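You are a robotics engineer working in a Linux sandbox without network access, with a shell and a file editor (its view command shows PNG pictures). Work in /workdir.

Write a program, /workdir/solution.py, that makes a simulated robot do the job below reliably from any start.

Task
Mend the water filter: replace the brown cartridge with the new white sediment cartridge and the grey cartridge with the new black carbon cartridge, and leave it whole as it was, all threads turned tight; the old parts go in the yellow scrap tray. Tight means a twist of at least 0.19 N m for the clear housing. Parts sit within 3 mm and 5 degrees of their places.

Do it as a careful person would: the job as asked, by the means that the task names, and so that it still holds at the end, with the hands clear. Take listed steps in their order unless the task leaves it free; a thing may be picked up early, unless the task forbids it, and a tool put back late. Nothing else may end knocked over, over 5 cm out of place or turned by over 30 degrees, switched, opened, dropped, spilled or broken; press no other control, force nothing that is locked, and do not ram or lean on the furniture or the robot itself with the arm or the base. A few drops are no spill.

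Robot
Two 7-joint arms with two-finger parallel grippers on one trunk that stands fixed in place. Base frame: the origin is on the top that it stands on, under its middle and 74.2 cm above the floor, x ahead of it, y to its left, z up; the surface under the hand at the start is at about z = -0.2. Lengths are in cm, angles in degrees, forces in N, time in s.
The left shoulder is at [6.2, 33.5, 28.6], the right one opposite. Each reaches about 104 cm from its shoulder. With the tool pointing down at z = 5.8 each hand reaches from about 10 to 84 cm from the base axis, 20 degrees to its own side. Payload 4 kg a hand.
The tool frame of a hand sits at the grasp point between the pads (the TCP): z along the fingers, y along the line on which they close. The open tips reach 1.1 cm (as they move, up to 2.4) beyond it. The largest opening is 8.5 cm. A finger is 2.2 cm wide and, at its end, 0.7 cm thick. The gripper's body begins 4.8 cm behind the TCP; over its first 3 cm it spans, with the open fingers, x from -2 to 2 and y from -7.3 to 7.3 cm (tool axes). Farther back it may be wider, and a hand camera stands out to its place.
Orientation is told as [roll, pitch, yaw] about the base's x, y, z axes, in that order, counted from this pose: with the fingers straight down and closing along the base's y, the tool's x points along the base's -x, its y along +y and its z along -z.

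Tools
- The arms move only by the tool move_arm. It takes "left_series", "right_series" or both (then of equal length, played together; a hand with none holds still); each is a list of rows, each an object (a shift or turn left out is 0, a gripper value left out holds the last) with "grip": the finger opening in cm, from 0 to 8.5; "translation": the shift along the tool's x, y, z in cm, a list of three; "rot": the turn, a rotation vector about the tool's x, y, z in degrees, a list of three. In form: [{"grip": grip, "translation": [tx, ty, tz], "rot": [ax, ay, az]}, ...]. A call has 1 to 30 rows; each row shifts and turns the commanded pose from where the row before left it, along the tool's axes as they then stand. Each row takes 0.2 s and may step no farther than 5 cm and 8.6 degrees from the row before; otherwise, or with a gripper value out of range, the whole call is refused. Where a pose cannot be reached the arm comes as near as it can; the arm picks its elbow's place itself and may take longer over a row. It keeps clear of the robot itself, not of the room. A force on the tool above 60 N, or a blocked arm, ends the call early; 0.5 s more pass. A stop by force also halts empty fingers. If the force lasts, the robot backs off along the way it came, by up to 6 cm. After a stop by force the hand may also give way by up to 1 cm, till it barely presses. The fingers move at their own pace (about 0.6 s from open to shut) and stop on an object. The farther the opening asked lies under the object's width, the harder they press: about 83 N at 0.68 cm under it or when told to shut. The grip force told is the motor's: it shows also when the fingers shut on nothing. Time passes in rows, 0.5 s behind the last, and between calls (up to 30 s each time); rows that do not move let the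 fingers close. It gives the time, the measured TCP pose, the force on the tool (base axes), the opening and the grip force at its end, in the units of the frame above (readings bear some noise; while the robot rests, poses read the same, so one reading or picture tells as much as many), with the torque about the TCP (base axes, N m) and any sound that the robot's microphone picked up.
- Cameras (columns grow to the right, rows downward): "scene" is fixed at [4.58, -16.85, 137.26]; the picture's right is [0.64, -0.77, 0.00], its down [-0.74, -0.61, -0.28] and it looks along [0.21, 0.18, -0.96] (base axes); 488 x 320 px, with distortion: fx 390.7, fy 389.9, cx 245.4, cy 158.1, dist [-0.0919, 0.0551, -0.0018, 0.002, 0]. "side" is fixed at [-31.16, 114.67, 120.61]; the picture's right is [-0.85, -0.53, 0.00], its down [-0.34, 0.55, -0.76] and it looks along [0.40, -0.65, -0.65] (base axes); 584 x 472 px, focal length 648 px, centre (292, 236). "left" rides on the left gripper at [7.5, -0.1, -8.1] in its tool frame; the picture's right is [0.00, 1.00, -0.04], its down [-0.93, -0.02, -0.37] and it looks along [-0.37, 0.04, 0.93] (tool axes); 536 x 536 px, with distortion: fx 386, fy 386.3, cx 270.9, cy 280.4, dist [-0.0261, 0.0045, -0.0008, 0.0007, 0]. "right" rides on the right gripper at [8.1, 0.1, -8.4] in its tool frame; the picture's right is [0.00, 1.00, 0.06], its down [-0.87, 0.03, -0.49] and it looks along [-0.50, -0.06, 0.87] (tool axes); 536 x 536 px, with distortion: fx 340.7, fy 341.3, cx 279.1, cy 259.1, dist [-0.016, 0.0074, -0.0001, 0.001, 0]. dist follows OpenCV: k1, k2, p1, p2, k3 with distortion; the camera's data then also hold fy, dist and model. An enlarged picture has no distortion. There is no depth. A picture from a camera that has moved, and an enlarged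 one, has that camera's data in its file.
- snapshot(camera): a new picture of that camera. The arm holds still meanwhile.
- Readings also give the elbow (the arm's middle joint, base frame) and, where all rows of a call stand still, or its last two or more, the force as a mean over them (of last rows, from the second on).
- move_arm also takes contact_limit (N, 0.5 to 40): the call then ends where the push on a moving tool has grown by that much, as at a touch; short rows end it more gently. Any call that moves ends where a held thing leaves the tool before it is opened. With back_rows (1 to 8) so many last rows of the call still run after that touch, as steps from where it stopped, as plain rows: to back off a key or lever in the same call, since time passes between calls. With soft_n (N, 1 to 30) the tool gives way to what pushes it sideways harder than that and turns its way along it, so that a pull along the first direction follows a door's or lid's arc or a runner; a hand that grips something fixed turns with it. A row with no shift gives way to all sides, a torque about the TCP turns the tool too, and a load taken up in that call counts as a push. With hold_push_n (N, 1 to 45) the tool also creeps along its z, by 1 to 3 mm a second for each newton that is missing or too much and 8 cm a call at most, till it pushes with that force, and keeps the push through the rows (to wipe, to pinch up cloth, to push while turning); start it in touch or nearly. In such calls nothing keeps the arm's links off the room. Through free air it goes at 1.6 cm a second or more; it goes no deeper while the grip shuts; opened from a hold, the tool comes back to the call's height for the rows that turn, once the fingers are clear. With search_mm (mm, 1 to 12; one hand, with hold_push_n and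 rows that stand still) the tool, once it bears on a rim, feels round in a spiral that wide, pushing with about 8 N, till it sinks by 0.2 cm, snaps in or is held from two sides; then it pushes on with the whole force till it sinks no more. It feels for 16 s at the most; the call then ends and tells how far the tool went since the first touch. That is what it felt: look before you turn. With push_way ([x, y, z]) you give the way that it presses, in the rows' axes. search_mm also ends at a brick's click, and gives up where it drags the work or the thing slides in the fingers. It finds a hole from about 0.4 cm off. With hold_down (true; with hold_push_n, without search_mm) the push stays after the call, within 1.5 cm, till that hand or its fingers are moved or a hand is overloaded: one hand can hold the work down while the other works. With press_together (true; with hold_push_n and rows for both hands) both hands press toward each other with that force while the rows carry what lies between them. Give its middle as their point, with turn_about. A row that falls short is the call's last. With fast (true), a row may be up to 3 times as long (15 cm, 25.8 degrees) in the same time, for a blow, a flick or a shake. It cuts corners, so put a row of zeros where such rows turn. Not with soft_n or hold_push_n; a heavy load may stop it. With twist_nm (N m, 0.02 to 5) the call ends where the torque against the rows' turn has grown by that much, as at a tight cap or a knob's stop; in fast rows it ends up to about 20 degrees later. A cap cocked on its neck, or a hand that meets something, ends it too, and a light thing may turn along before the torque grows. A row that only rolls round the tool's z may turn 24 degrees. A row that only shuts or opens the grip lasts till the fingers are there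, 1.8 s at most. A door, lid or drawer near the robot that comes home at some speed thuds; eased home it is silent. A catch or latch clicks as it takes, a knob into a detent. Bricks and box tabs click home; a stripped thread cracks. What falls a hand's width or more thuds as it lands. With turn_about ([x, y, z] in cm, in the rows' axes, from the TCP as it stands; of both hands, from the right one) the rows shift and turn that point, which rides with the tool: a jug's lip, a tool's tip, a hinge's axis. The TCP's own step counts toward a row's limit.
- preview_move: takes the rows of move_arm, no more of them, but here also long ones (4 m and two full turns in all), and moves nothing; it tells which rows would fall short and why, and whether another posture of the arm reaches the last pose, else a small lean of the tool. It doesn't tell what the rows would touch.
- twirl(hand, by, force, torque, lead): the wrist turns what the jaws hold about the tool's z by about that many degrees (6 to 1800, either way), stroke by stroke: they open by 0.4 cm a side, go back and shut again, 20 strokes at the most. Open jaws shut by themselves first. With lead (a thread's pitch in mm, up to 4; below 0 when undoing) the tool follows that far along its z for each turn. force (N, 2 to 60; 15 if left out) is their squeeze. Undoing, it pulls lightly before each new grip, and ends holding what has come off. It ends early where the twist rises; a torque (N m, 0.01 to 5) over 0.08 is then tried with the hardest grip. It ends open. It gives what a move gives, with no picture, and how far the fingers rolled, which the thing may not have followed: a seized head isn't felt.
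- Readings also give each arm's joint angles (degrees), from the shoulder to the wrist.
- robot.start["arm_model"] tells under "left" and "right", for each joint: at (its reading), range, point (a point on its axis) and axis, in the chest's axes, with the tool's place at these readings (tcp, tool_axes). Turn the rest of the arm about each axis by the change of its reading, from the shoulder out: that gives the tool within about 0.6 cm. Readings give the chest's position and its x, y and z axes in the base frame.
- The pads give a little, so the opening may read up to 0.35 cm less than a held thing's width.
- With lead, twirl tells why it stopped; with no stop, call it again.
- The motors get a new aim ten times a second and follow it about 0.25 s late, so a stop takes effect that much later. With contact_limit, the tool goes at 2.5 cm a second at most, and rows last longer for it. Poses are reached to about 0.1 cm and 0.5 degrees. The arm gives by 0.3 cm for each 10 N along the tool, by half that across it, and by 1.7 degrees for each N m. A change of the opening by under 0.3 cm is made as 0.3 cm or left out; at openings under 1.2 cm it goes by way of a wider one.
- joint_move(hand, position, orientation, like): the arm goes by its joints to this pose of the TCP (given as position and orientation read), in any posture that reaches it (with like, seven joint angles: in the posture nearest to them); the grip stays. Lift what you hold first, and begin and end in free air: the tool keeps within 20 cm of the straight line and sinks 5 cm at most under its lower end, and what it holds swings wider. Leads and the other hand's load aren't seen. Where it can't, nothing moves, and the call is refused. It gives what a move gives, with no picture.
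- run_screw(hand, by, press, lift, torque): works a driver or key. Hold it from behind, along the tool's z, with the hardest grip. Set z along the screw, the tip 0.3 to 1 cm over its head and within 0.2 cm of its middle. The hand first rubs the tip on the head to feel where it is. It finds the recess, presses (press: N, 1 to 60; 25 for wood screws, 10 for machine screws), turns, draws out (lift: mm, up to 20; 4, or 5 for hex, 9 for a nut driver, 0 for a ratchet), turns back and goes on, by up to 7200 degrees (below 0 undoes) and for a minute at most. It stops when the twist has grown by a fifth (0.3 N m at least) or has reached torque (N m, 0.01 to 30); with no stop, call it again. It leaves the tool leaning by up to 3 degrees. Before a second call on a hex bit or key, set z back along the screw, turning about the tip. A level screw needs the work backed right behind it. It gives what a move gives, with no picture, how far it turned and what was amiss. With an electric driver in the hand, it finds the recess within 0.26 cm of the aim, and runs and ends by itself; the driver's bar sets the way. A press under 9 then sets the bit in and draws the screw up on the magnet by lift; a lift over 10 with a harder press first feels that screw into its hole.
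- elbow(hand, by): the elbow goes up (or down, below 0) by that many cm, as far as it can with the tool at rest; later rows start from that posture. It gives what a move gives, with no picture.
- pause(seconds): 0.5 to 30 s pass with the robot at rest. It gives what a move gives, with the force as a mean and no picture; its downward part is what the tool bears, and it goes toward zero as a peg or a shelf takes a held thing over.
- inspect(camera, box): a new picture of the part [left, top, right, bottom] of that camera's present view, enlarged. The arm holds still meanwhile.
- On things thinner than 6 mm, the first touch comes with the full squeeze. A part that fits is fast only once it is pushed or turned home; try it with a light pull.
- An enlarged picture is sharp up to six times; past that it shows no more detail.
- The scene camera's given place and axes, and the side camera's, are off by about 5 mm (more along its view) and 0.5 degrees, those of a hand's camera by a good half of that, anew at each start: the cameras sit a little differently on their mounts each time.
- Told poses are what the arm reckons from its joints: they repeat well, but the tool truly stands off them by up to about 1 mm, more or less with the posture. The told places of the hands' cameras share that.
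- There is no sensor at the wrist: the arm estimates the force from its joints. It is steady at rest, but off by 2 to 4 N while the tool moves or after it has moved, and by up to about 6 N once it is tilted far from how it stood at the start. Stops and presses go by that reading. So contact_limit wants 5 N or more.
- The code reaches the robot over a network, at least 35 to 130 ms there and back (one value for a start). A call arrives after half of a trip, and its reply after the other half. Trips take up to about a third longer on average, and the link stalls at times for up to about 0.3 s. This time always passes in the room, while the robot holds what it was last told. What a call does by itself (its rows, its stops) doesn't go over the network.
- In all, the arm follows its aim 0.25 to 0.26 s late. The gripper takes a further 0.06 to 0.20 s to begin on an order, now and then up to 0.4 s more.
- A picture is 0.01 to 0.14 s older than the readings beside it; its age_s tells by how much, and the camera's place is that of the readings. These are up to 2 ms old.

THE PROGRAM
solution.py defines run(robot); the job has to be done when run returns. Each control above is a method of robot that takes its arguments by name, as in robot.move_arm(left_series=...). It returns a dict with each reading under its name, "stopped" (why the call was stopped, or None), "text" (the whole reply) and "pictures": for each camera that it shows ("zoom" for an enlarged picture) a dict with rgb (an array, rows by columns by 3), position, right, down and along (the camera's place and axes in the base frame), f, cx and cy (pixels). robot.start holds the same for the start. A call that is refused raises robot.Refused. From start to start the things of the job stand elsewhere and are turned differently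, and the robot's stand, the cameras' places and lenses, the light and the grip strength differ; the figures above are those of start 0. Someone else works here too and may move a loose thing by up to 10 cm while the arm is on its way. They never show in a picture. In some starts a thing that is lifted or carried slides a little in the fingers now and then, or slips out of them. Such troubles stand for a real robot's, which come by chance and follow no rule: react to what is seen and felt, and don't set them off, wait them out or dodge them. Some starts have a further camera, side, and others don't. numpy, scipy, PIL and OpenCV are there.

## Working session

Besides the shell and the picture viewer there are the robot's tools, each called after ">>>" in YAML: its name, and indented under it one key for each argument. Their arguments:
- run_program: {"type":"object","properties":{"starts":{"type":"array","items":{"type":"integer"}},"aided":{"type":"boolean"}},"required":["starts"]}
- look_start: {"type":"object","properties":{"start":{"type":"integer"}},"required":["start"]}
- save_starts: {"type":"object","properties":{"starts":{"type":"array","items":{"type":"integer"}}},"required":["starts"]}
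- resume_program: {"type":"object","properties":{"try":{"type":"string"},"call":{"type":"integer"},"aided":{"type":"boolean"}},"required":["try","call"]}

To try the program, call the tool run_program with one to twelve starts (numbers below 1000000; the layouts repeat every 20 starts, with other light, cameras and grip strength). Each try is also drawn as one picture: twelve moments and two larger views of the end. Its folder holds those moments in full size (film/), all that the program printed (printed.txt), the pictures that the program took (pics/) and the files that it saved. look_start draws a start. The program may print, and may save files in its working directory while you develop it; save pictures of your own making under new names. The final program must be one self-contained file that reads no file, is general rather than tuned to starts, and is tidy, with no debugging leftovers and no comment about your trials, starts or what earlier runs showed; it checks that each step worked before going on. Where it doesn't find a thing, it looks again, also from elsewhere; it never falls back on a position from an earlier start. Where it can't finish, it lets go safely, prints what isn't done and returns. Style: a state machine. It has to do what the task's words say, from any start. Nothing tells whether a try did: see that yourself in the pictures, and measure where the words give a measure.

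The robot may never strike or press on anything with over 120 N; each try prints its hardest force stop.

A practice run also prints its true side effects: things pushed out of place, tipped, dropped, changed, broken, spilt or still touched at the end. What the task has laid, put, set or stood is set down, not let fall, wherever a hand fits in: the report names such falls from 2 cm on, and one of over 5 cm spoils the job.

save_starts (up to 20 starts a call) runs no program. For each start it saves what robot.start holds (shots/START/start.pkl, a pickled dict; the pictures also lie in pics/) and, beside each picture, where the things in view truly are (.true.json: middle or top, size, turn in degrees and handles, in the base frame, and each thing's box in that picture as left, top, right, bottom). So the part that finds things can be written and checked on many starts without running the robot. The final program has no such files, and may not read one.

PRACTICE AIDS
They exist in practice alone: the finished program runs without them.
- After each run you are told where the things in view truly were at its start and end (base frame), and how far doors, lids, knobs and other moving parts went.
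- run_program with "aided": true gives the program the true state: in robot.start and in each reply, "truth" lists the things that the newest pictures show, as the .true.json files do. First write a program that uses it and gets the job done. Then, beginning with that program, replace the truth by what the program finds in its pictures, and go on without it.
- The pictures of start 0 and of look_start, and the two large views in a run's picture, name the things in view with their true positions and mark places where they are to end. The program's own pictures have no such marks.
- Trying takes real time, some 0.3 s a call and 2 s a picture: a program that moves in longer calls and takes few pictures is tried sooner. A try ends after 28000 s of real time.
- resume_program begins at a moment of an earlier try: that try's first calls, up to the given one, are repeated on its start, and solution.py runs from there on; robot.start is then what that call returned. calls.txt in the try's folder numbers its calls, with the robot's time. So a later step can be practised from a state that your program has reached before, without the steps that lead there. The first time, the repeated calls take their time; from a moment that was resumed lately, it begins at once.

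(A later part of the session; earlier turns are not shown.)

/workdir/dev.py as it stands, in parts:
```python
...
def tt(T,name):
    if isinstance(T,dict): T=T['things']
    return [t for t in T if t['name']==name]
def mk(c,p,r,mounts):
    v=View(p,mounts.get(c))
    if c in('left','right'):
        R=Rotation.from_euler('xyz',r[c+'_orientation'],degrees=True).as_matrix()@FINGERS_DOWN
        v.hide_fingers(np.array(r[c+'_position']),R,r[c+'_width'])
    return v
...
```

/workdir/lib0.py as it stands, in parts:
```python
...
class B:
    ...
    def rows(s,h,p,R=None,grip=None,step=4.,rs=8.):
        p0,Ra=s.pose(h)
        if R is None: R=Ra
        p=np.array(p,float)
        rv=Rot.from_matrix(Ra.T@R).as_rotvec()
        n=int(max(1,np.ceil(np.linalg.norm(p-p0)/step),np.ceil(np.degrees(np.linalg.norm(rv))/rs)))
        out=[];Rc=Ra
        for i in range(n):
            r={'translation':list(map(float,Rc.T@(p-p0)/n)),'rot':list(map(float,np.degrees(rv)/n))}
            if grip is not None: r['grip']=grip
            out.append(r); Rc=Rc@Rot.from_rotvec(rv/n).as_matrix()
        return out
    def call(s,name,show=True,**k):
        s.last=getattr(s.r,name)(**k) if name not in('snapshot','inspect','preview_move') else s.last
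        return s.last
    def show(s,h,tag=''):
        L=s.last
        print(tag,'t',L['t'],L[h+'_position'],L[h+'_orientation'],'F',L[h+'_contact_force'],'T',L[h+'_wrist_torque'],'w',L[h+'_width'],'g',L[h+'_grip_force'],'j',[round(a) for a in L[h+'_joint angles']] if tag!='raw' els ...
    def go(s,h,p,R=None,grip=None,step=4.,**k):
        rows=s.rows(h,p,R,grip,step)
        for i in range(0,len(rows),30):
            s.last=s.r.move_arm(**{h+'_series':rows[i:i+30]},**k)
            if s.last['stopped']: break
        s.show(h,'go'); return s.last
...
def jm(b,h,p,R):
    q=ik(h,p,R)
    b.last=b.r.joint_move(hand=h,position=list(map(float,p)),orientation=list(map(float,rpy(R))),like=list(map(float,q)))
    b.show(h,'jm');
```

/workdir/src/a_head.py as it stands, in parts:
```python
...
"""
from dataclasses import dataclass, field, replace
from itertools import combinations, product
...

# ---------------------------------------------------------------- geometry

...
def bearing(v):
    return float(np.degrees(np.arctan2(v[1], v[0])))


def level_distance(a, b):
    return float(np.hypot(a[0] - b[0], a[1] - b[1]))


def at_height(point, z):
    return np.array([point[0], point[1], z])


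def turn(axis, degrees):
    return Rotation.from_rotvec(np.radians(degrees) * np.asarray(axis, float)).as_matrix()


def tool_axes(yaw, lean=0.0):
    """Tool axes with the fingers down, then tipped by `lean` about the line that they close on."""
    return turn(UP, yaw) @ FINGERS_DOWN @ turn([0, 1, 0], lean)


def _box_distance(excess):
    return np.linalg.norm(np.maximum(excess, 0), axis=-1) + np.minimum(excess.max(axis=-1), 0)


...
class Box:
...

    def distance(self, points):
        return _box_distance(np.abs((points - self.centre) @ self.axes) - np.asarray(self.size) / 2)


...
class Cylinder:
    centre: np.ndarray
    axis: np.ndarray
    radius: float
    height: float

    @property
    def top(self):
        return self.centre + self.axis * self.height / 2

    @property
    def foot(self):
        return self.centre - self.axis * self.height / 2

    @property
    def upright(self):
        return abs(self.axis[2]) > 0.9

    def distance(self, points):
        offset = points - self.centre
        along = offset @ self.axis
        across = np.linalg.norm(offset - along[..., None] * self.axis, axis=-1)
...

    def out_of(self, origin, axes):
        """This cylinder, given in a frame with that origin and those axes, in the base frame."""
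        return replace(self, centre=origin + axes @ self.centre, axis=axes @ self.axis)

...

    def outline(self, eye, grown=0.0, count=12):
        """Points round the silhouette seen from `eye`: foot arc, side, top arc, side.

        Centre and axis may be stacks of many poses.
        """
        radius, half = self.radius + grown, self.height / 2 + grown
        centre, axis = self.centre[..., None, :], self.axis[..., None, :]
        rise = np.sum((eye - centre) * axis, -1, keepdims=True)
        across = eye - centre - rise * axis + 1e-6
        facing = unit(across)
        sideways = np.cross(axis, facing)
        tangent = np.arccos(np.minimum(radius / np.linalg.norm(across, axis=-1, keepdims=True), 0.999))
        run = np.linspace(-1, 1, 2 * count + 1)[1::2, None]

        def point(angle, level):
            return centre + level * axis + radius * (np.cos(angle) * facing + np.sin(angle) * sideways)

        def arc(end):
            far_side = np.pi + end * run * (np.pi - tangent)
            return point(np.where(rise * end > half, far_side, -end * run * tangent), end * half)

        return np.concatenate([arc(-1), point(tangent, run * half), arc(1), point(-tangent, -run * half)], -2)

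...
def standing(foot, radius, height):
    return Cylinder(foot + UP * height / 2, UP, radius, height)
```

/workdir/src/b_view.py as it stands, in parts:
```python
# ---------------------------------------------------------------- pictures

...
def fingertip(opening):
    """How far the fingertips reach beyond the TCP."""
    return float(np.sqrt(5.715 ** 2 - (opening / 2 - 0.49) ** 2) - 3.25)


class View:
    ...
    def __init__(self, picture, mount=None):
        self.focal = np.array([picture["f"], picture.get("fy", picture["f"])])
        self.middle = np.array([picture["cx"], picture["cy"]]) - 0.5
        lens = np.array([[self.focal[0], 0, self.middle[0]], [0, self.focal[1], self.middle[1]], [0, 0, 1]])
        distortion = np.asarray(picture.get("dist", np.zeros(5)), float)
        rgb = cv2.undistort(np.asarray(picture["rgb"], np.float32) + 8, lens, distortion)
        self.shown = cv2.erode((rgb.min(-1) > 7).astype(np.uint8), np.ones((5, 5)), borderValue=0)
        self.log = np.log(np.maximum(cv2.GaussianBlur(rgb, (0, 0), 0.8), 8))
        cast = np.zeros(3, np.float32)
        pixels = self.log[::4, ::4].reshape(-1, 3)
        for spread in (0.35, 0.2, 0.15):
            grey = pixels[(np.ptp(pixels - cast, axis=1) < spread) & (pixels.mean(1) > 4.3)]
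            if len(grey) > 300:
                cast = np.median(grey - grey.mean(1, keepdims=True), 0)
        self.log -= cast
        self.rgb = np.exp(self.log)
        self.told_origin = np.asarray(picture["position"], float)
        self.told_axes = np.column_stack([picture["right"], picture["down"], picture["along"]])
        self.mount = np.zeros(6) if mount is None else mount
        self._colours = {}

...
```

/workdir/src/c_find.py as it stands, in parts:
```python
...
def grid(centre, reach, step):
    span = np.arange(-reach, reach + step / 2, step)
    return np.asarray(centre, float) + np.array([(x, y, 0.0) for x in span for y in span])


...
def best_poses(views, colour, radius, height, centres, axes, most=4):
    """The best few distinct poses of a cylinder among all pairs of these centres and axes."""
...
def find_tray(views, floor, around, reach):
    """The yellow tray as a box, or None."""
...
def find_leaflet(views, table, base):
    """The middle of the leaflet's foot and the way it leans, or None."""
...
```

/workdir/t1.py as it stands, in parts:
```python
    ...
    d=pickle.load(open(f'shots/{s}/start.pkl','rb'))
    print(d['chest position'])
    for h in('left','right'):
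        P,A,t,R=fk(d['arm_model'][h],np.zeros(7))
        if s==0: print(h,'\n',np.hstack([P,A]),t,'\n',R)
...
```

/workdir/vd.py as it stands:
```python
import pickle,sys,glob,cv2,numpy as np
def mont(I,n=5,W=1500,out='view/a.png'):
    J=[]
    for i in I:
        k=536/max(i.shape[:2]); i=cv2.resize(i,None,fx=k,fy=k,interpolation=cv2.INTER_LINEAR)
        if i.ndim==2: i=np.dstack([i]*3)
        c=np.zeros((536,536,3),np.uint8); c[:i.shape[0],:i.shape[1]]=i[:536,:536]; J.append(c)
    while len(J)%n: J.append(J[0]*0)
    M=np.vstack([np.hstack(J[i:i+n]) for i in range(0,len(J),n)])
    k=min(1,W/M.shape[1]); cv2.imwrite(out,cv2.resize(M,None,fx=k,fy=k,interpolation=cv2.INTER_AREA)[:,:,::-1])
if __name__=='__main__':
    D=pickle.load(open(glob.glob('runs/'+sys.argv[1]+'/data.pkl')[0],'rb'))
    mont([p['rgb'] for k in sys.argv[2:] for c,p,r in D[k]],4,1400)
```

```bash
cd /workdir && python3 - <<'E'
s=open('src/a_head.py').read()
a=s.index('from dataclasses'); b=s.index('# ---------------------------------------------------------------- geometry')
s=s[:a]+'''from collections import Counter
from copy import copy
from dataclasses import dataclass, replace
from enum import Enum, auto
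from itertools import combinations, product

import cv2
import numpy as np
from scipy.optimize import least_squares
from scipy.spatial.distance import cdist
from scipy.spatial.transform import Rotation


@dataclass(frozen=True)
class Kind:
    """A kind of part, with its size at scale 1."""
    name: str
    colour: str
    radius: float
    height: float
    seat_level: float   # height of its foot over the deck when it is in place
    bite: float         # how far the fingertips go down its sides
    squeeze: float      # how far under its width the fingers are told to close
    reversible: bool    # whether either end may be up


HOUSING = Kind("clear housing", "clear", 2.65, 11.7, 0.0, 3.0, 0.9, False)
CAP = Kind("blue end cap", "blue", 1.46, 1.9, 8.8, 1.4, 0.9, False)
BROWN = Kind("brown cartridge", "brown", 1.72, 8.8, 0.0, 3.0, 0.8, True)
GREY = replace(BROWN, name="grey cartridge", colour="grey")
WHITE = replace(BROWN, name="white sediment cartridge", colour="white")
BLACK = replace(BROWN, name="black carbon cartridge", colour="black")

# The filter's design at scale 1; its true scale is measured from the spacing of its seats.
SEAT_SPACING = 10.2
BASE_SIZE = np.array([22.4, 10.2, 3.7])
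POST_RADIUS, POST_HEIGHT = 0.6, 10.1
RING_RADIUS, RING_HEIGHT = 2.25, 0.95
SPOUT_CENTRE, SPOUT_SIZE = np.array([12.3, 2.8, 3.9]), np.array([5.8, 1.0, 7.8])
THREAD_PITCH = 0.3

TRAY_SIDE, TRAY_HEIGHT, TRAY_FLOOR = 13.6, 2.5, 0.4
LEAFLET_WIDTH, LEAFLET_HEIGHT, LEAFLET_LEAN, LEAFLET_DEPTH = 42.0, 26.5, 13.5, 19.3
BOARD_THICKNESS = 1.0

WIDE_OPEN = 8.5
TOUCH = 6.0                 # the force that counts as a touch
BRACE_FORCE = 30.0          # with which one hand holds the filter down
STROKE = 144.0              # one turn of the wrist at a housing
SEAL_TWIST = 0.3            # N m: the housing has met its seal
TIGHT_TWIST = 0.6           # N m: well over the 0.19 asked, as the reading is coarse

UP = np.array([0.0, 0.0, 1.0])
ACROSS = np.array([0.0, 1.0, 0.0])
FINGERS_DOWN = np.diag([-1.0, 1.0, -1.0])


class Setback(Exception):
    """A step did not work out; the state machine takes stock and tries again."""


'''+s[b:]
s=s.replace('''    return Rotation.from_rotvec(np.radians(degrees) * np.asarray(axis, float)).as_matrix()''','''    """The rotation about an axis by an angle, or a stack of them for an array of angles."""
    return Rotation.from_rotvec(np.multiply.outer(np.radians(degrees), axis)).as_matrix()''')
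s=s.replace("turn([0, 1, 0], lean)","turn(ACROSS, lean)")
s=s.replace('''def _box_distance(excess):''','''def angle_between(a, b):
    return float(np.degrees(np.arccos(np.clip(a @ b, -1, 1))))


@dataclass
class Pose:
    """A position and axes, or a stack of them."""
    position: np.ndarray
    axes: np.ndarray

    @staticmethod
    def stack(poses):
        return Pose(np.array([pose.position for pose in poses]), np.array([pose.axes for pose in poses]))

    def __getitem__(self, index):
        return Pose(self.position[index], self.axes[index])

    def shifted(self, shift):
        return Pose(self.position + shift, self.axes)

    def raised(self, height):
        return self.shifted(UP * height)

    def turned(self, rotation, pivot):
        return Pose(pivot + rotation @ (self.position - pivot), rotation @ self.axes)

    def carry(self, points):
        """Points given in this pose's frame, in the base frame."""
        return self.position[..., None, :] + np.asarray(points) @ np.swapaxes(self.axes, -1, -2)


@dataclass
class Balls:
    centres: np.ndarray
    radii: np.ndarray

    def distance(self, points):
        centres = self.centres.reshape(-1, 3)
        gaps = cdist(points.reshape(-1, 3), centres) - np.resize(self.radii, len(centres))
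        return gaps.min(1).reshape(points.shape[:-1])


def _box_distance(excess):''')
a=s.index('    def out_of('); b=s.index('    def outline(')
s=s[:a]+'''    def out_of(self, pose):
        """This cylinder, given in a pose's frame, in the base frame."""
        return replace(self, centre=pose.position + pose.axes @ self.centre, axis=pose.axes @ self.axis)

    def into(self, pose):
        return replace(self, centre=(self.centre - pose.position) @ pose.axes, axis=self.axis @ pose.axes)

'''+s[b:]
s=s.replace('''    def distance(self, points):
        offset = points - self.centre
        along''','''    @property
    def rise(self):
        """How far it reaches above, and below, its centre."""
        return abs(self.axis[2]) * self.height / 2 + np.hypot(*self.axis[:2]) * self.radius

    def distance(self, points):
        offset = points - self.centre
        along''')
open('src/a_head.py','w').write(s)
E
cat > src/d_arm.py <<'E'
# ---------------------------------------------------------------- the arms

class Link:
    """The robot's controls, and its newest readings."""

    def __init__(self, robot):
        self.robot = robot
        self.readings = dict(robot.start)

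    def call(self, control, **arguments):
        try:
            reply = getattr(self.robot, control)(**arguments)
        except self.robot.Refused as refusal:
            raise Setback(f"the robot refused a call ({refusal})") from refusal
        self.readings.update(reply)
        return reply

    def picture(self, camera):
        return self.call("snapshot", camera=camera)["pictures"][camera]


def hand_balls(opening):
    """Rows of (x, y, z, radius) that enclose a hand with a little to spare, in the tool frame."""
    tip, gap = fingertip(opening), opening / 2
    half = [(x, gap + 0.35, tip - back, 0.65) for x in (-0.55, 0.55) for back in (0.6, 1.6)]
    half += [(0, gap + 0.9, tip - 2.9, 1.4), (0, gap + 1.6, tip - 4.5, 1.9),
             (0, 5.3, -6.2, 2.3), (0, 2.2, -6.4, 2.3), (5.5, 2.5, -17, 3.6)]
    middle = [(0, 0, -9.5, 4.4), (0, 0, -14, 4.9), (0, 0, -19, 5.2), (0, 0, -25, 5.6),
              (8, 0, -8.5, 3.3), (5, 0, -11, 3.0)]
    return np.array(half + [(x, -y, z, radius) for x, y, z, radius in half] + middle)


class Arm:
    """One arm: its geometry with the elbow up, its moves, and the part that it holds."""

    def __init__(self, link, side):
        self.link, self.side = link, side
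        self.sign = 1 if side == "left" else -1
        model = link.readings["arm_model"][side]
        points = np.array([*model["point"], model["tcp"]]) + link.readings["chest position"]
        self.shoulder = at_height(points[0], points[1][2])
        self.lengths = np.linalg.norm(np.diff(points[1::2], axis=0), axis=1)
        self.limits = np.array(model["range"]) + [5, -5]
        self.limits[3, 0], self.limits[5, 0] = 25, 12
        self.mount = np.zeros(6)
        self.part = None
        self.load = None

    def reading(self, name):
        return np.array(self.link.readings[f"{self.side}_{name}"], float)

    @property
    def pose(self):
        axes = Rotation.from_euler("xyz", self.reading("orientation"), degrees=True).as_matrix()
        return Pose(self.reading("position"), axes @ FINGERS_DOWN)

    @property
    def joints(self):
        return self.reading("joint angles")

    @property
    def opening(self):
        return float(self.reading("width"))

    @property
    def squeezing(self):
        return self.reading("grip_force") > 6

    @property
    def held(self):
        """The held part's shape in the base frame."""
        return self.load.out_of(self.pose)

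    def solve(self, pose):
        """The joint angles that reach a pose with the elbow straight up."""
        upper, fore, hand = self.lengths
        x, y, z = np.moveaxis(pose.position - hand * pose.axes[..., 2] - self.shoulder, -1, 0)
        swing = np.arctan2(y, x)
        bend = np.arccos(np.clip((x * x + y * y + z * z - upper ** 2 - fore ** 2) / (2 * upper * fore), -1, 1))
        pitch = np.arctan2(np.hypot(x, y), z) - np.arctan2(fore * np.sin(bend), upper + fore * np.cos(bend))
        forearm = turn(UP, np.degrees(swing)) @ turn(ACROSS, np.degrees(pitch + bend))
        wrist = np.swapaxes(forearm, -1, -2) @ pose.axes
        twist = np.arctan2(wrist[..., 1, 2], wrist[..., 0, 2])
        nod = np.arccos(np.clip(wrist[..., 2, 2], -1, 1))
        roll = np.arctan2(-wrist[..., 2, 1], wrist[..., 2, 0])
        sign = self.sign
        return np.degrees(np.stack([-sign * swing, pitch, 0 * pitch, bend, sign * twist, nod, sign * roll], -1))

    def reaches(self, joints):
        return np.all((joints > self.limits[:, 0]) & (joints < self.limits[:, 1]), -1)

    def balls(self, joints, opening, load=None):
        """Balls that enclose the arm, its hand and a load at these joint angles."""
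        upper, fore, hand = self.lengths
        q, sign = np.moveaxis(joints, -1, 0), self.sign
        axes = turn(UP, -sign * q[0]) @ turn(ACROSS, q[1])
        elbow = self.shoulder + upper * axes[..., 2]
        axes = axes @ turn(UP, sign * q[2]) @ turn(ACROSS, q[3])
        wrist = elbow + fore * axes[..., 2]
        axes = axes @ turn(UP, sign * q[4]) @ turn(ACROSS, q[5]) @ turn(UP, sign * q[6] + 180)
        local = hand_balls(opening)
        if load is not None:
            span = max(load.height / 2 - 0.8 * load.radius, 0)
            local = np.vstack([local] + [(*(load.centre + load.axis * along), 1.2 * load.radius)
                                         for along in np.linspace(-span, span, 4)])
        links = [start + (elbow - start) * share for start in (wrist, self.shoulder) for share in np.linspace(0, 1, 6)]
        centres = np.concatenate([Pose(wrist + hand * axes[..., 2], axes).carry(local[:, :3]), np.stack(links, -2)], -2)
        return Balls(centres, np.concatenate([local[:, 3], np.full(len(links), 7.0)]))

    @property
    def body(self):
        return self.balls(self.joints, self.opening)

    def act(self, control, **arguments):
        """Make a call; returns why it stopped early, if it did."""
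        before = self.held if self.part else None
        stopped = self.link.call(control, **arguments)["stopped"]
        if self.part and not self.squeezing:
            self.link.call("pause", seconds=0.5)
            if not self.squeezing:
                part = self.let_slip(before)
                raise Setback(f"the {part.kind.name} slipped out of the fingers")
        return stopped

    def let_slip(self, before):
        part = self.part
        part.shape, part.place = self.held, Place.LOST
        self.part = self.load = None
        return part

    def play(self, rows, **options):
        for first in range(0, len(rows), 30):
            stopped = self.act("move_arm", **{f"{self.side}_series": rows[first:first + 30]}, **options)
            if stopped:
                return stopped
        return None

    def move(self, goal, step=2.0, **options):
        """Go straight to a pose in rows of that length."""
        start = self.pose
        shift = goal.position - start.position
        spin = Rotation.from_matrix(start.axes.T @ goal.axes).as_rotvec(degrees=True)
        count = int(np.ceil(max(np.linalg.norm(shift) / step, np.linalg.norm(spin) / 6, 1)))
        rows = []
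        for index in range(count):
            axes = start.axes @ Rotation.from_rotvec(spin * index / count, degrees=True).as_matrix()
            rows.append({"translation": (shift @ axes / count).tolist(), "rot": (spin / count).tolist()})
        return self.play(rows, **options)

    def glide(self, goal):
        """Go straight to a pose through free air, and correct what is left."""
        for _ in range(3):
            if self.move(goal):
                raise Setback("the hand was stopped on its way")
            probes = [(0, 0, 0), (0, 0, 8)]
            if np.linalg.norm(self.pose.carry(probes) - goal.carry(probes), axis=1).max() < 0.12:
                break

    def swing(self, goal):
        """Go to a pose by the joints, which also brings the elbow back up."""
        angles = Rotation.from_matrix(goal.axes @ FINGERS_DOWN).as_euler("xyz", degrees=True)
        if self.act("joint_move", hand=self.side, position=goal.position.tolist(), orientation=angles.tolist(),
                    like=self.solve(goal).tolist()):
            raise Setback("the arm was stopped on its way")

    def feel(self, goal, step=0.5):
        """Go slowly toward a pose; returns whether something was touched on the way."""
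        return bool(self.move(goal, step, contact_limit=TOUCH))

    def roll(self, degrees, step, lead=0.0, **options):
        """Turn about the tool's z, following a thread of that pitch."""
        count = int(np.ceil(abs(degrees) / step))
        row = {"rot": [0, 0, degrees / count], "translation": [0, 0, lead * degrees / count / 360]}
        return self.play([row] * count, **options)

    def press(self, force, rows=8, **options):
        """Push with a force; returns whether something snapped home."""
        self.play([{}] * rows, hold_push_n=force, **options)
        return self.heard("snap")

    def heard(self, sound):
        return any("heard" in line and sound in line for line in self.link.readings["text"].splitlines())

    def grip(self, opening):
        self.play([{"grip": float(np.clip(opening, 0, WIDE_OPEN))}])


E
cat > src/e_bench.py <<'E'
# ---------------------------------------------------------------- what is where

class Place(Enum):
    LOST = auto()
    LOOSE = auto()
    HELD = auto()
    SEATED = auto()
    SCRAPPED = auto()


@dataclass(eq=False)
class Part:
    kind: Kind
    seat: "Seat"
    place: Place
    shape: Cylinder = None


class Seat:
    """One of the filter's two seats, with the parts that belong to it."""

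    def __init__(self, side, old, new):
        self.side = side
        self.housing, self.cap, self.old = (Part(kind, self, Place.SEATED) for kind in (HOUSING, CAP, old))
        self.new = Part(new, self, Place.LOST)
        self.parts = [self.housing, self.cap, self.old, self.new]
        self.tight = False


class Bench:
    """All that is known of the things on the bench."""

    def __init__(self):
        self.seats = [Seat(-1, BROWN, WHITE), Seat(1, GREY, BLACK)]
        self.parts = [part for seat in self.seats for part in seat.parts]
        self.deck = None        # pose of the base's top between the seats, with x toward the spout
        self.scale = 1.0
        self.tray = None
        self.fixtures = []
        self.spots = None       # points of the board and the table with clear, flat ground round them

    @property
    def board(self):
        return self.deck.position[2] - BASE_SIZE[2] * self.scale

    @property
    def table(self):
        return self.board - BOARD_THICKNESS

    @property
    def ceiling(self):
        """The height over which things are carried."""
        return self.deck.position[2] + HOUSING.height * self.scale + 2.5

    def socket(self, seat, deck=None):
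        deck = deck or self.deck
        return deck.position + deck.axes[:, 0] * seat.side * SEAT_SPACING / 2 * self.scale

    def ring(self, seat, deck=None):
        return standing(self.socket(seat, deck), RING_RADIUS * self.scale, RING_HEIGHT * self.scale)

    def post(self, seat):
        return standing(self.socket(seat), POST_RADIUS * self.scale, POST_HEIGHT * self.scale)

    def upright(self, kind, foot):
        return standing(foot, kind.radius * self.scale, kind.height * self.scale)

    def home(self, part, deck=None):
        """A part's shape when it is in its place on the filter."""
        return self.upright(part.kind, self.socket(part.seat, deck) + UP * part.kind.seat_level * self.scale)

    def set_deck(self, deck):
        self.deck = deck
        for part in self.parts:
            if part.place is Place.SEATED:
                part.shape = self.home(part)

    def filter_shapes(self):
        deck, scale = self.deck, self.scale
        return [Box(deck.position - UP * BASE_SIZE[2] * scale / 2, deck.axes, BASE_SIZE * scale),
                Box(deck.position + deck.axes @ SPOUT_CENTRE * scale, deck.axes, SPOUT_SIZE * scale)]

    def tray_walls(self):
        if self.tray is None:
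            return []
        tray = self.tray
        return [Box(tray.centre + tray.axes[:, index] * side * (tray.size[index] / 2 - 0.3), tray.axes,
                    np.where(np.arange(3) == index, 0.6, tray.size)) for index in (0, 1) for side in (-1, 1)]

    def things(self, without=()):
        """The shapes of all that stands on the bench, but for the given parts."""
        parts = [part.shape for part in self.parts if part.place not in (Place.LOST, Place.HELD) and part not in without]
        posts = [self.post(seat) for seat in self.seats if not set(seat.parts) <= set(without)]
        return parts + posts + self.filter_shapes() + self.tray_walls() + self.fixtures

    def ground(self, level=None):
        return Box(UP * ((self.board if level is None else level) - 50), np.eye(3), (999, 999, 100))


E
```

```text
(no output)
```

```bash
cd /workdir && python3 - <<'E'
s=open('src/d_arm.py').read()
a=s.index('    def balls(self'); b=s.index('    @property\n    def body')
s=s[:a]+'''    def chain(self, joints):
        """The elbow, the wrist and the tool's pose at these joint angles."""
        upper, fore, hand = self.lengths
        q, sign = np.moveaxis(joints, -1, 0), self.sign
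        axes = turn(UP, -sign * q[0]) @ turn(ACROSS, q[1])
        elbow = self.shoulder + upper * axes[..., 2]
        axes = axes @ turn(UP, sign * q[2]) @ turn(ACROSS, q[3])
        wrist = elbow + fore * axes[..., 2]
        axes = axes @ turn(UP, sign * q[4]) @ turn(ACROSS, q[5]) @ turn(UP, sign * q[6] + 180)
        return elbow, wrist, Pose(wrist + hand * axes[..., 2], axes)

    def balls(self, joints, opening, load=None):
        """Balls that enclose the arm, its hand and a load at these joint angles."""
        elbow, wrist, pose = self.chain(joints)
        local = hand_balls(opening)
        if load is not None:
            span = max(load.height / 2 - 0.8 * load.radius, 0)
            local = np.vstack([local] + [(*(load.centre + load.axis * along), 1.2 * load.radius)
                                         for along in np.linspace(-span, span, 4)])
        links = [end + (elbow - end) * share for end in (wrist, self.shoulder) for share in np.linspace(0, 1, 6)]
        return Balls(np.concatenate([pose.carry(local[:, :3]), np.stack(links, -2)], -2),
                     np.concatenate([local[:, 3], np.full(len(links), 7.0)]))

'''+s[b:]
s=s.replace('''        before = self.held if self.part else None
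''','').replace("part = self.let_slip(before)","part = self.give_up_part(Place.LOST)").replace('''    def let_slip(self, before):
        part = self.part
        part.shape, part.place = self.held, Place.LOST
''','''    def give_up_part(self, place):
        """Note that the held part has left the hand."""
        part = self.part
        part.shape, part.place = self.held, place
''')
open('src/d_arm.py','w').write(s)
E
cat > t6.py <<'E'
exec(open('dev.py').read())
I=[]
for f in sorted(glob.glob('runs/01[23]*/data.pkl')):
    D=pickle.load(open(f,'rb')); M={'left':np.zeros(6),'right':np.zeros(6)}; t0=time.time()
    V=[mk(*a,M) for a in D['survey']]
    T=D['truth']; b=Bench()
    p,q=(np.array(tt(T,n)[0]['centre']) for n in('brown cartridge','grey cartridge'))
    b.scale=level_distance(p,q)/10.2; b.set_deck(Pose((p+q)/2-UP*4.4*b.scale,turn(UP,bearing(q-p))))
    tr=find_tray(V,b.board,b.deck.position,45); t1=time.time(); t=tt(T,'yellow scrap tray')[0]
    o=f"{f[9:17]} s{b.scale:.2f} bd{b.board-tt(T,'grey board')[0]['foot_top_z'][1]:.1f} tray {tr and (tr.centre-t['centre'])} {tr and (bearing(tr.axes[:,0])-t['yaw']+45)%90-45:.0f} {t['size']}"
    L=find_leaflet(V,b.table,b.filter_shapes()[0]); t2=time.time(); t=tt(T,'water filter leaflet')
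    if t and L: o+=f" leaf {(L[0]+L[1]*9.65-t[0]['centre'])[:2]} {bearing(L[1])-t[0]['yaw']-90:.0f} {t[0]['size']}"
    else: o+=f' leaf {L} {t}'
    for k in (WHITE,BLACK):
        t=tt(T,k.name)[0]; r,h=k.radius*b.scale,k.height*b.scale
        G=grid([40,5,b.board-0.5],48,0.7)
        F=best_poses(V,k.colour,r,h,G+UP*h/2,UP[None],2)+best_poses(V,k.colour,r,h,G+UP*r,turn(UP,np.arange(0,180,12))[:,:,0],2)
        F.sort(key=lambda a:-a[0])
        o+=f"\n    {k.colour} tilt{t['tilt']} "+' '.join(f"{s:.2f}{'U' if c.upright else 'L'}{c.centre-t['centre']}" for s,c in F[:3])
    print(o,round(t1-t0,1),round(t2-t1,1),round(time.time()-t2,1))
E
python3 t6.py
```

```text
start10/ s1.02 bd0.1 tray [ 0.75  0.15 -0.03] -3 [13.7, 13.6, 2.7] leaf [ 0.23 -0.32] -0 [42.0, 19.3, 26.5]
    white tilt0 0.44L[18.4   6.5  -3.22] 0.42L[14.2  21.9  -3.22] 0.41U[18.4   3.7  -0.48]
    black tilt0 0.81U[-0.3   0.   -0.48] 0.57L[-12.2   21.    -3.22] 0.54L[-15.7   17.5   -3.22] 0.5 1.7 4.8
start4/d s1.06 bd0.0 tray [ 0.45 -0.1  -0.03] -1 [14.0, 15.1, 2.6] leaf [0.98 0.06] 0 [42.0, 19.3, 26.5]
    white tilt0 0.65U[ 0.1   0.1  -0.42] 0.51L[ 11.3  -40.5   -3.26] 0.50U[  0.8  -17.4   -0.42]
    black tilt0 0.68U[0.1  0.   0.48] 0.48L[ 0.1   2.8  -2.36] 0.45L[-37.7  -44.8   -2.36] 0.5 1.8 3.9
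start7/d s1.03 bd-0.0 tray [0.3  0.05 0.05] -2 [13.8, 14.4, 2.4] leaf [ 0.05 -0.12] 1 [42.0, 19.3, 26.5]
    white tilt0 0.65U[ 0.    0.5  -0.49] 0.57L[ -2.1  -31.    -3.24] 0.56L[ -0.7  -38.7   -3.24]
    black tilt90 0.65L[-0.5  -0.7   0.46] 0.40U[-2.6   0.    3.21] 0.39L[-63.5  -21.     0.46] 0.5 1.8 4.0
start9/d s1.05 bd-0.0 tray [ 0.25 -0.25 -0.08] 0 [12.1, 13.3, 2.6] leaf [ 0.48 -0.67] -0 [42.0, 19.3, 26.5]
    white tilt90 0.56L[ 0.   -0.1   0.48] 0.47U[ -2.8 -28.8   3.3] 0.46L[ -1.4  -45.6    0.48]
    black tilt0 0.67U[ 0.1 -0.2 -0.5] 0.38L[ 1.5   2.6  -3.32] 0.38U[-47.5 -27.5  -0.5] 0.5 1.8 4.1
start100 s1.00 bd-0.0 tray [0.   0.1  0.04] -1 [13.1, 14.3, 2.4] leaf [ 0.08 -0.53] 1 [42.0, 19.3, 26.5]
    white tilt0 0.51U[ 16.  -14.4  -0.5] 0.51L[ 13.2  -50.1   -3.19] 0.49L[  6.9  -59.9   -3.19]
    black tilt0 0.77U[-0.5 -0.1  0.5] 0.59L[ 2.3   1.3  -2.19] 0.44L[-53.7  -28.8   -2.19] 0.5 1.7 3.8
start101 s1.06 bd0.1 tray [-0.15  0.    0.04] -2 [13.4, 15.0, 2.5] leaf [0.2  0.11] 1 [42.0, 19.3, 26.5]
    white tilt0 0.72U[-0.1   0.   -0.53] 0.53L[  4.1  -15.4   -3.38] 0.53L[ 20.2  -28.    -3.38]
    black tilt0 0.85U[-0.1  -0.3   0.47] 0.41U[28.6  22.1   0.47] 0.39L[-0.1   3.2  -2.38] 0.5 1.9 4.1
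start102 s1.08 bd-0.0 tray [ 0.   0.1 -0.2] 3 [14.1, 15.1, 2.7] leaf [ 0.48 -0.  ] 1 [42.0, 19.3, 26.5]
    white tilt0 0.84U[ 0.2 -0.1  0.4] 0.55L[-13.1  -36.5   -2.49] 0.54L[-12.4  -44.9   -2.49]
    black tilt0 0.87U[-0.1  0.  -0.6] 0.39L[ 0.6   3.5  -3.49] 0.39L[-37.2  -21.    -3.49] 0.5 1.7 3.9
start105 s1.09 bd0.1 tray [0.   0.05 0.13] 2 [13.0, 14.9, 2.4] leaf [1.35 0.63] 2 [42.0, 19.3, 26.5]
    white tilt0 0.58U[-0.3  -0.2  -0.53] 0.49L[ 45.9  -42.9   -3.45] 0.49U[15.8  -2.3  -0.53]
    black tilt0 0.76U[-0.1   0.2  -0.53] 0.47U[-31.6  -32.    -0.53] 0.39L[-0.1   3.7  -3.45] 0.5 1.8 4.2
start106 s1.04 bd-0.0 tray [ 0.2  -0.3   0.03] -2 [12.9, 13.5, 2.4] leaf [0.63 0.63] 1 [42.0, 19.3, 26.5]
    white tilt0 0.68U[-0.2   0.2  -0.55] 0.53U[20.8   1.6  -0.55] 0.52L[ 16.6  -29.2   -3.33]
    black tilt90 0.74L[-0.5  -0.5   0.47] 0.61U[-2.6  -2.6   3.25] 0.50U[0.2  0.2  3.25] 0.5 1.8 4.2
start111 s1.15 bd0.0 tray [-0.15 -0.65  0.07] 0 [13.2, 14.1, 2.4] leaf [ 0.65 -0.47] -0 [42.0, 19.3, 26.5]
    white tilt0 0.71U[ 0.1   0.   -0.54] 0.49L[ 14.8  -14.7   -3.61] 0.46U[ 12.7  -14.7   -0.54]
    black tilt0 0.83U[-0.1   0.   -0.54] 0.39L[-28.1  -10.5   -3.61] 0.37L[-33.7  -10.5   -3.61] 0.5 1.8 3.9
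start114 s1.14 bd0.1 tray [-0.4  -0.05  0.11] -2 [13.8, 13.8, 2.4] leaf [ 0.34 -0.09] 0 [42.0, 19.3, 26.5]
    white tilt0 0.71U[-0.3   0.3   0.58] 0.43L[-45.8    8.    -2.48] 0.42L[ -8.   -52.2   -2.48]
    black tilt0 0.82U[-0.4   0.1  -0.42] 0.46L[-3.2   0.8  -3.48] 0.38L[-0.4   3.6  -3.48] 0.5 1.9 4.2
start115 s1.13 bd-0.0 tray [-0.05  0.1  -0.07] 1 [13.1, 13.1, 2.5] leaf [0.78 0.39] 3 [42.0, 19.3, 26.5]
    white tilt0 0.93U[-0.1   0.3  -0.57] 0.61L[  2.7  -20.7   -3.58] 0.61L[  8.3  -35.4   -3.58]
    black tilt0 0.92U[ 0.1   0.2  -0.57] 0.44L[ 2.2   3.   -3.58] 0.40L[-48.2  -24.3   -3.58] 0.5 1.8 3.9
start116 s1.06 bd-0.0 tray [0.2  0.3  0.04] 2 [12.0, 13.0, 2.4] leaf [-0.1  -0.09] -0 [42.0, 19.3, 26.5]
    white tilt0 0.60U[ 0.2   0.   -0.53] 0.52L[ -6.8  -18.2   -3.38] 0.51L[ 10.   -26.6   -3.38]
    black tilt0 0.81U[ 0.4   0.   -0.53] 0.48L[-25.5   16.1   -3.38] 0.44L[-22.7   18.9   -3.38] 0.5 1.8 4.4Traceback (most recent call last):
  File "/workdir/t6.py", line 9, in <module>
    tr=find_tray(V,b.board,b.deck.position,45); t1=time.time(); t=tt(T,'yellow scrap tray')[0]
                                                                  ~~~~~~~~~~~~~~~~~~~~~~~~~^^^
IndexError: list index out of range
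```

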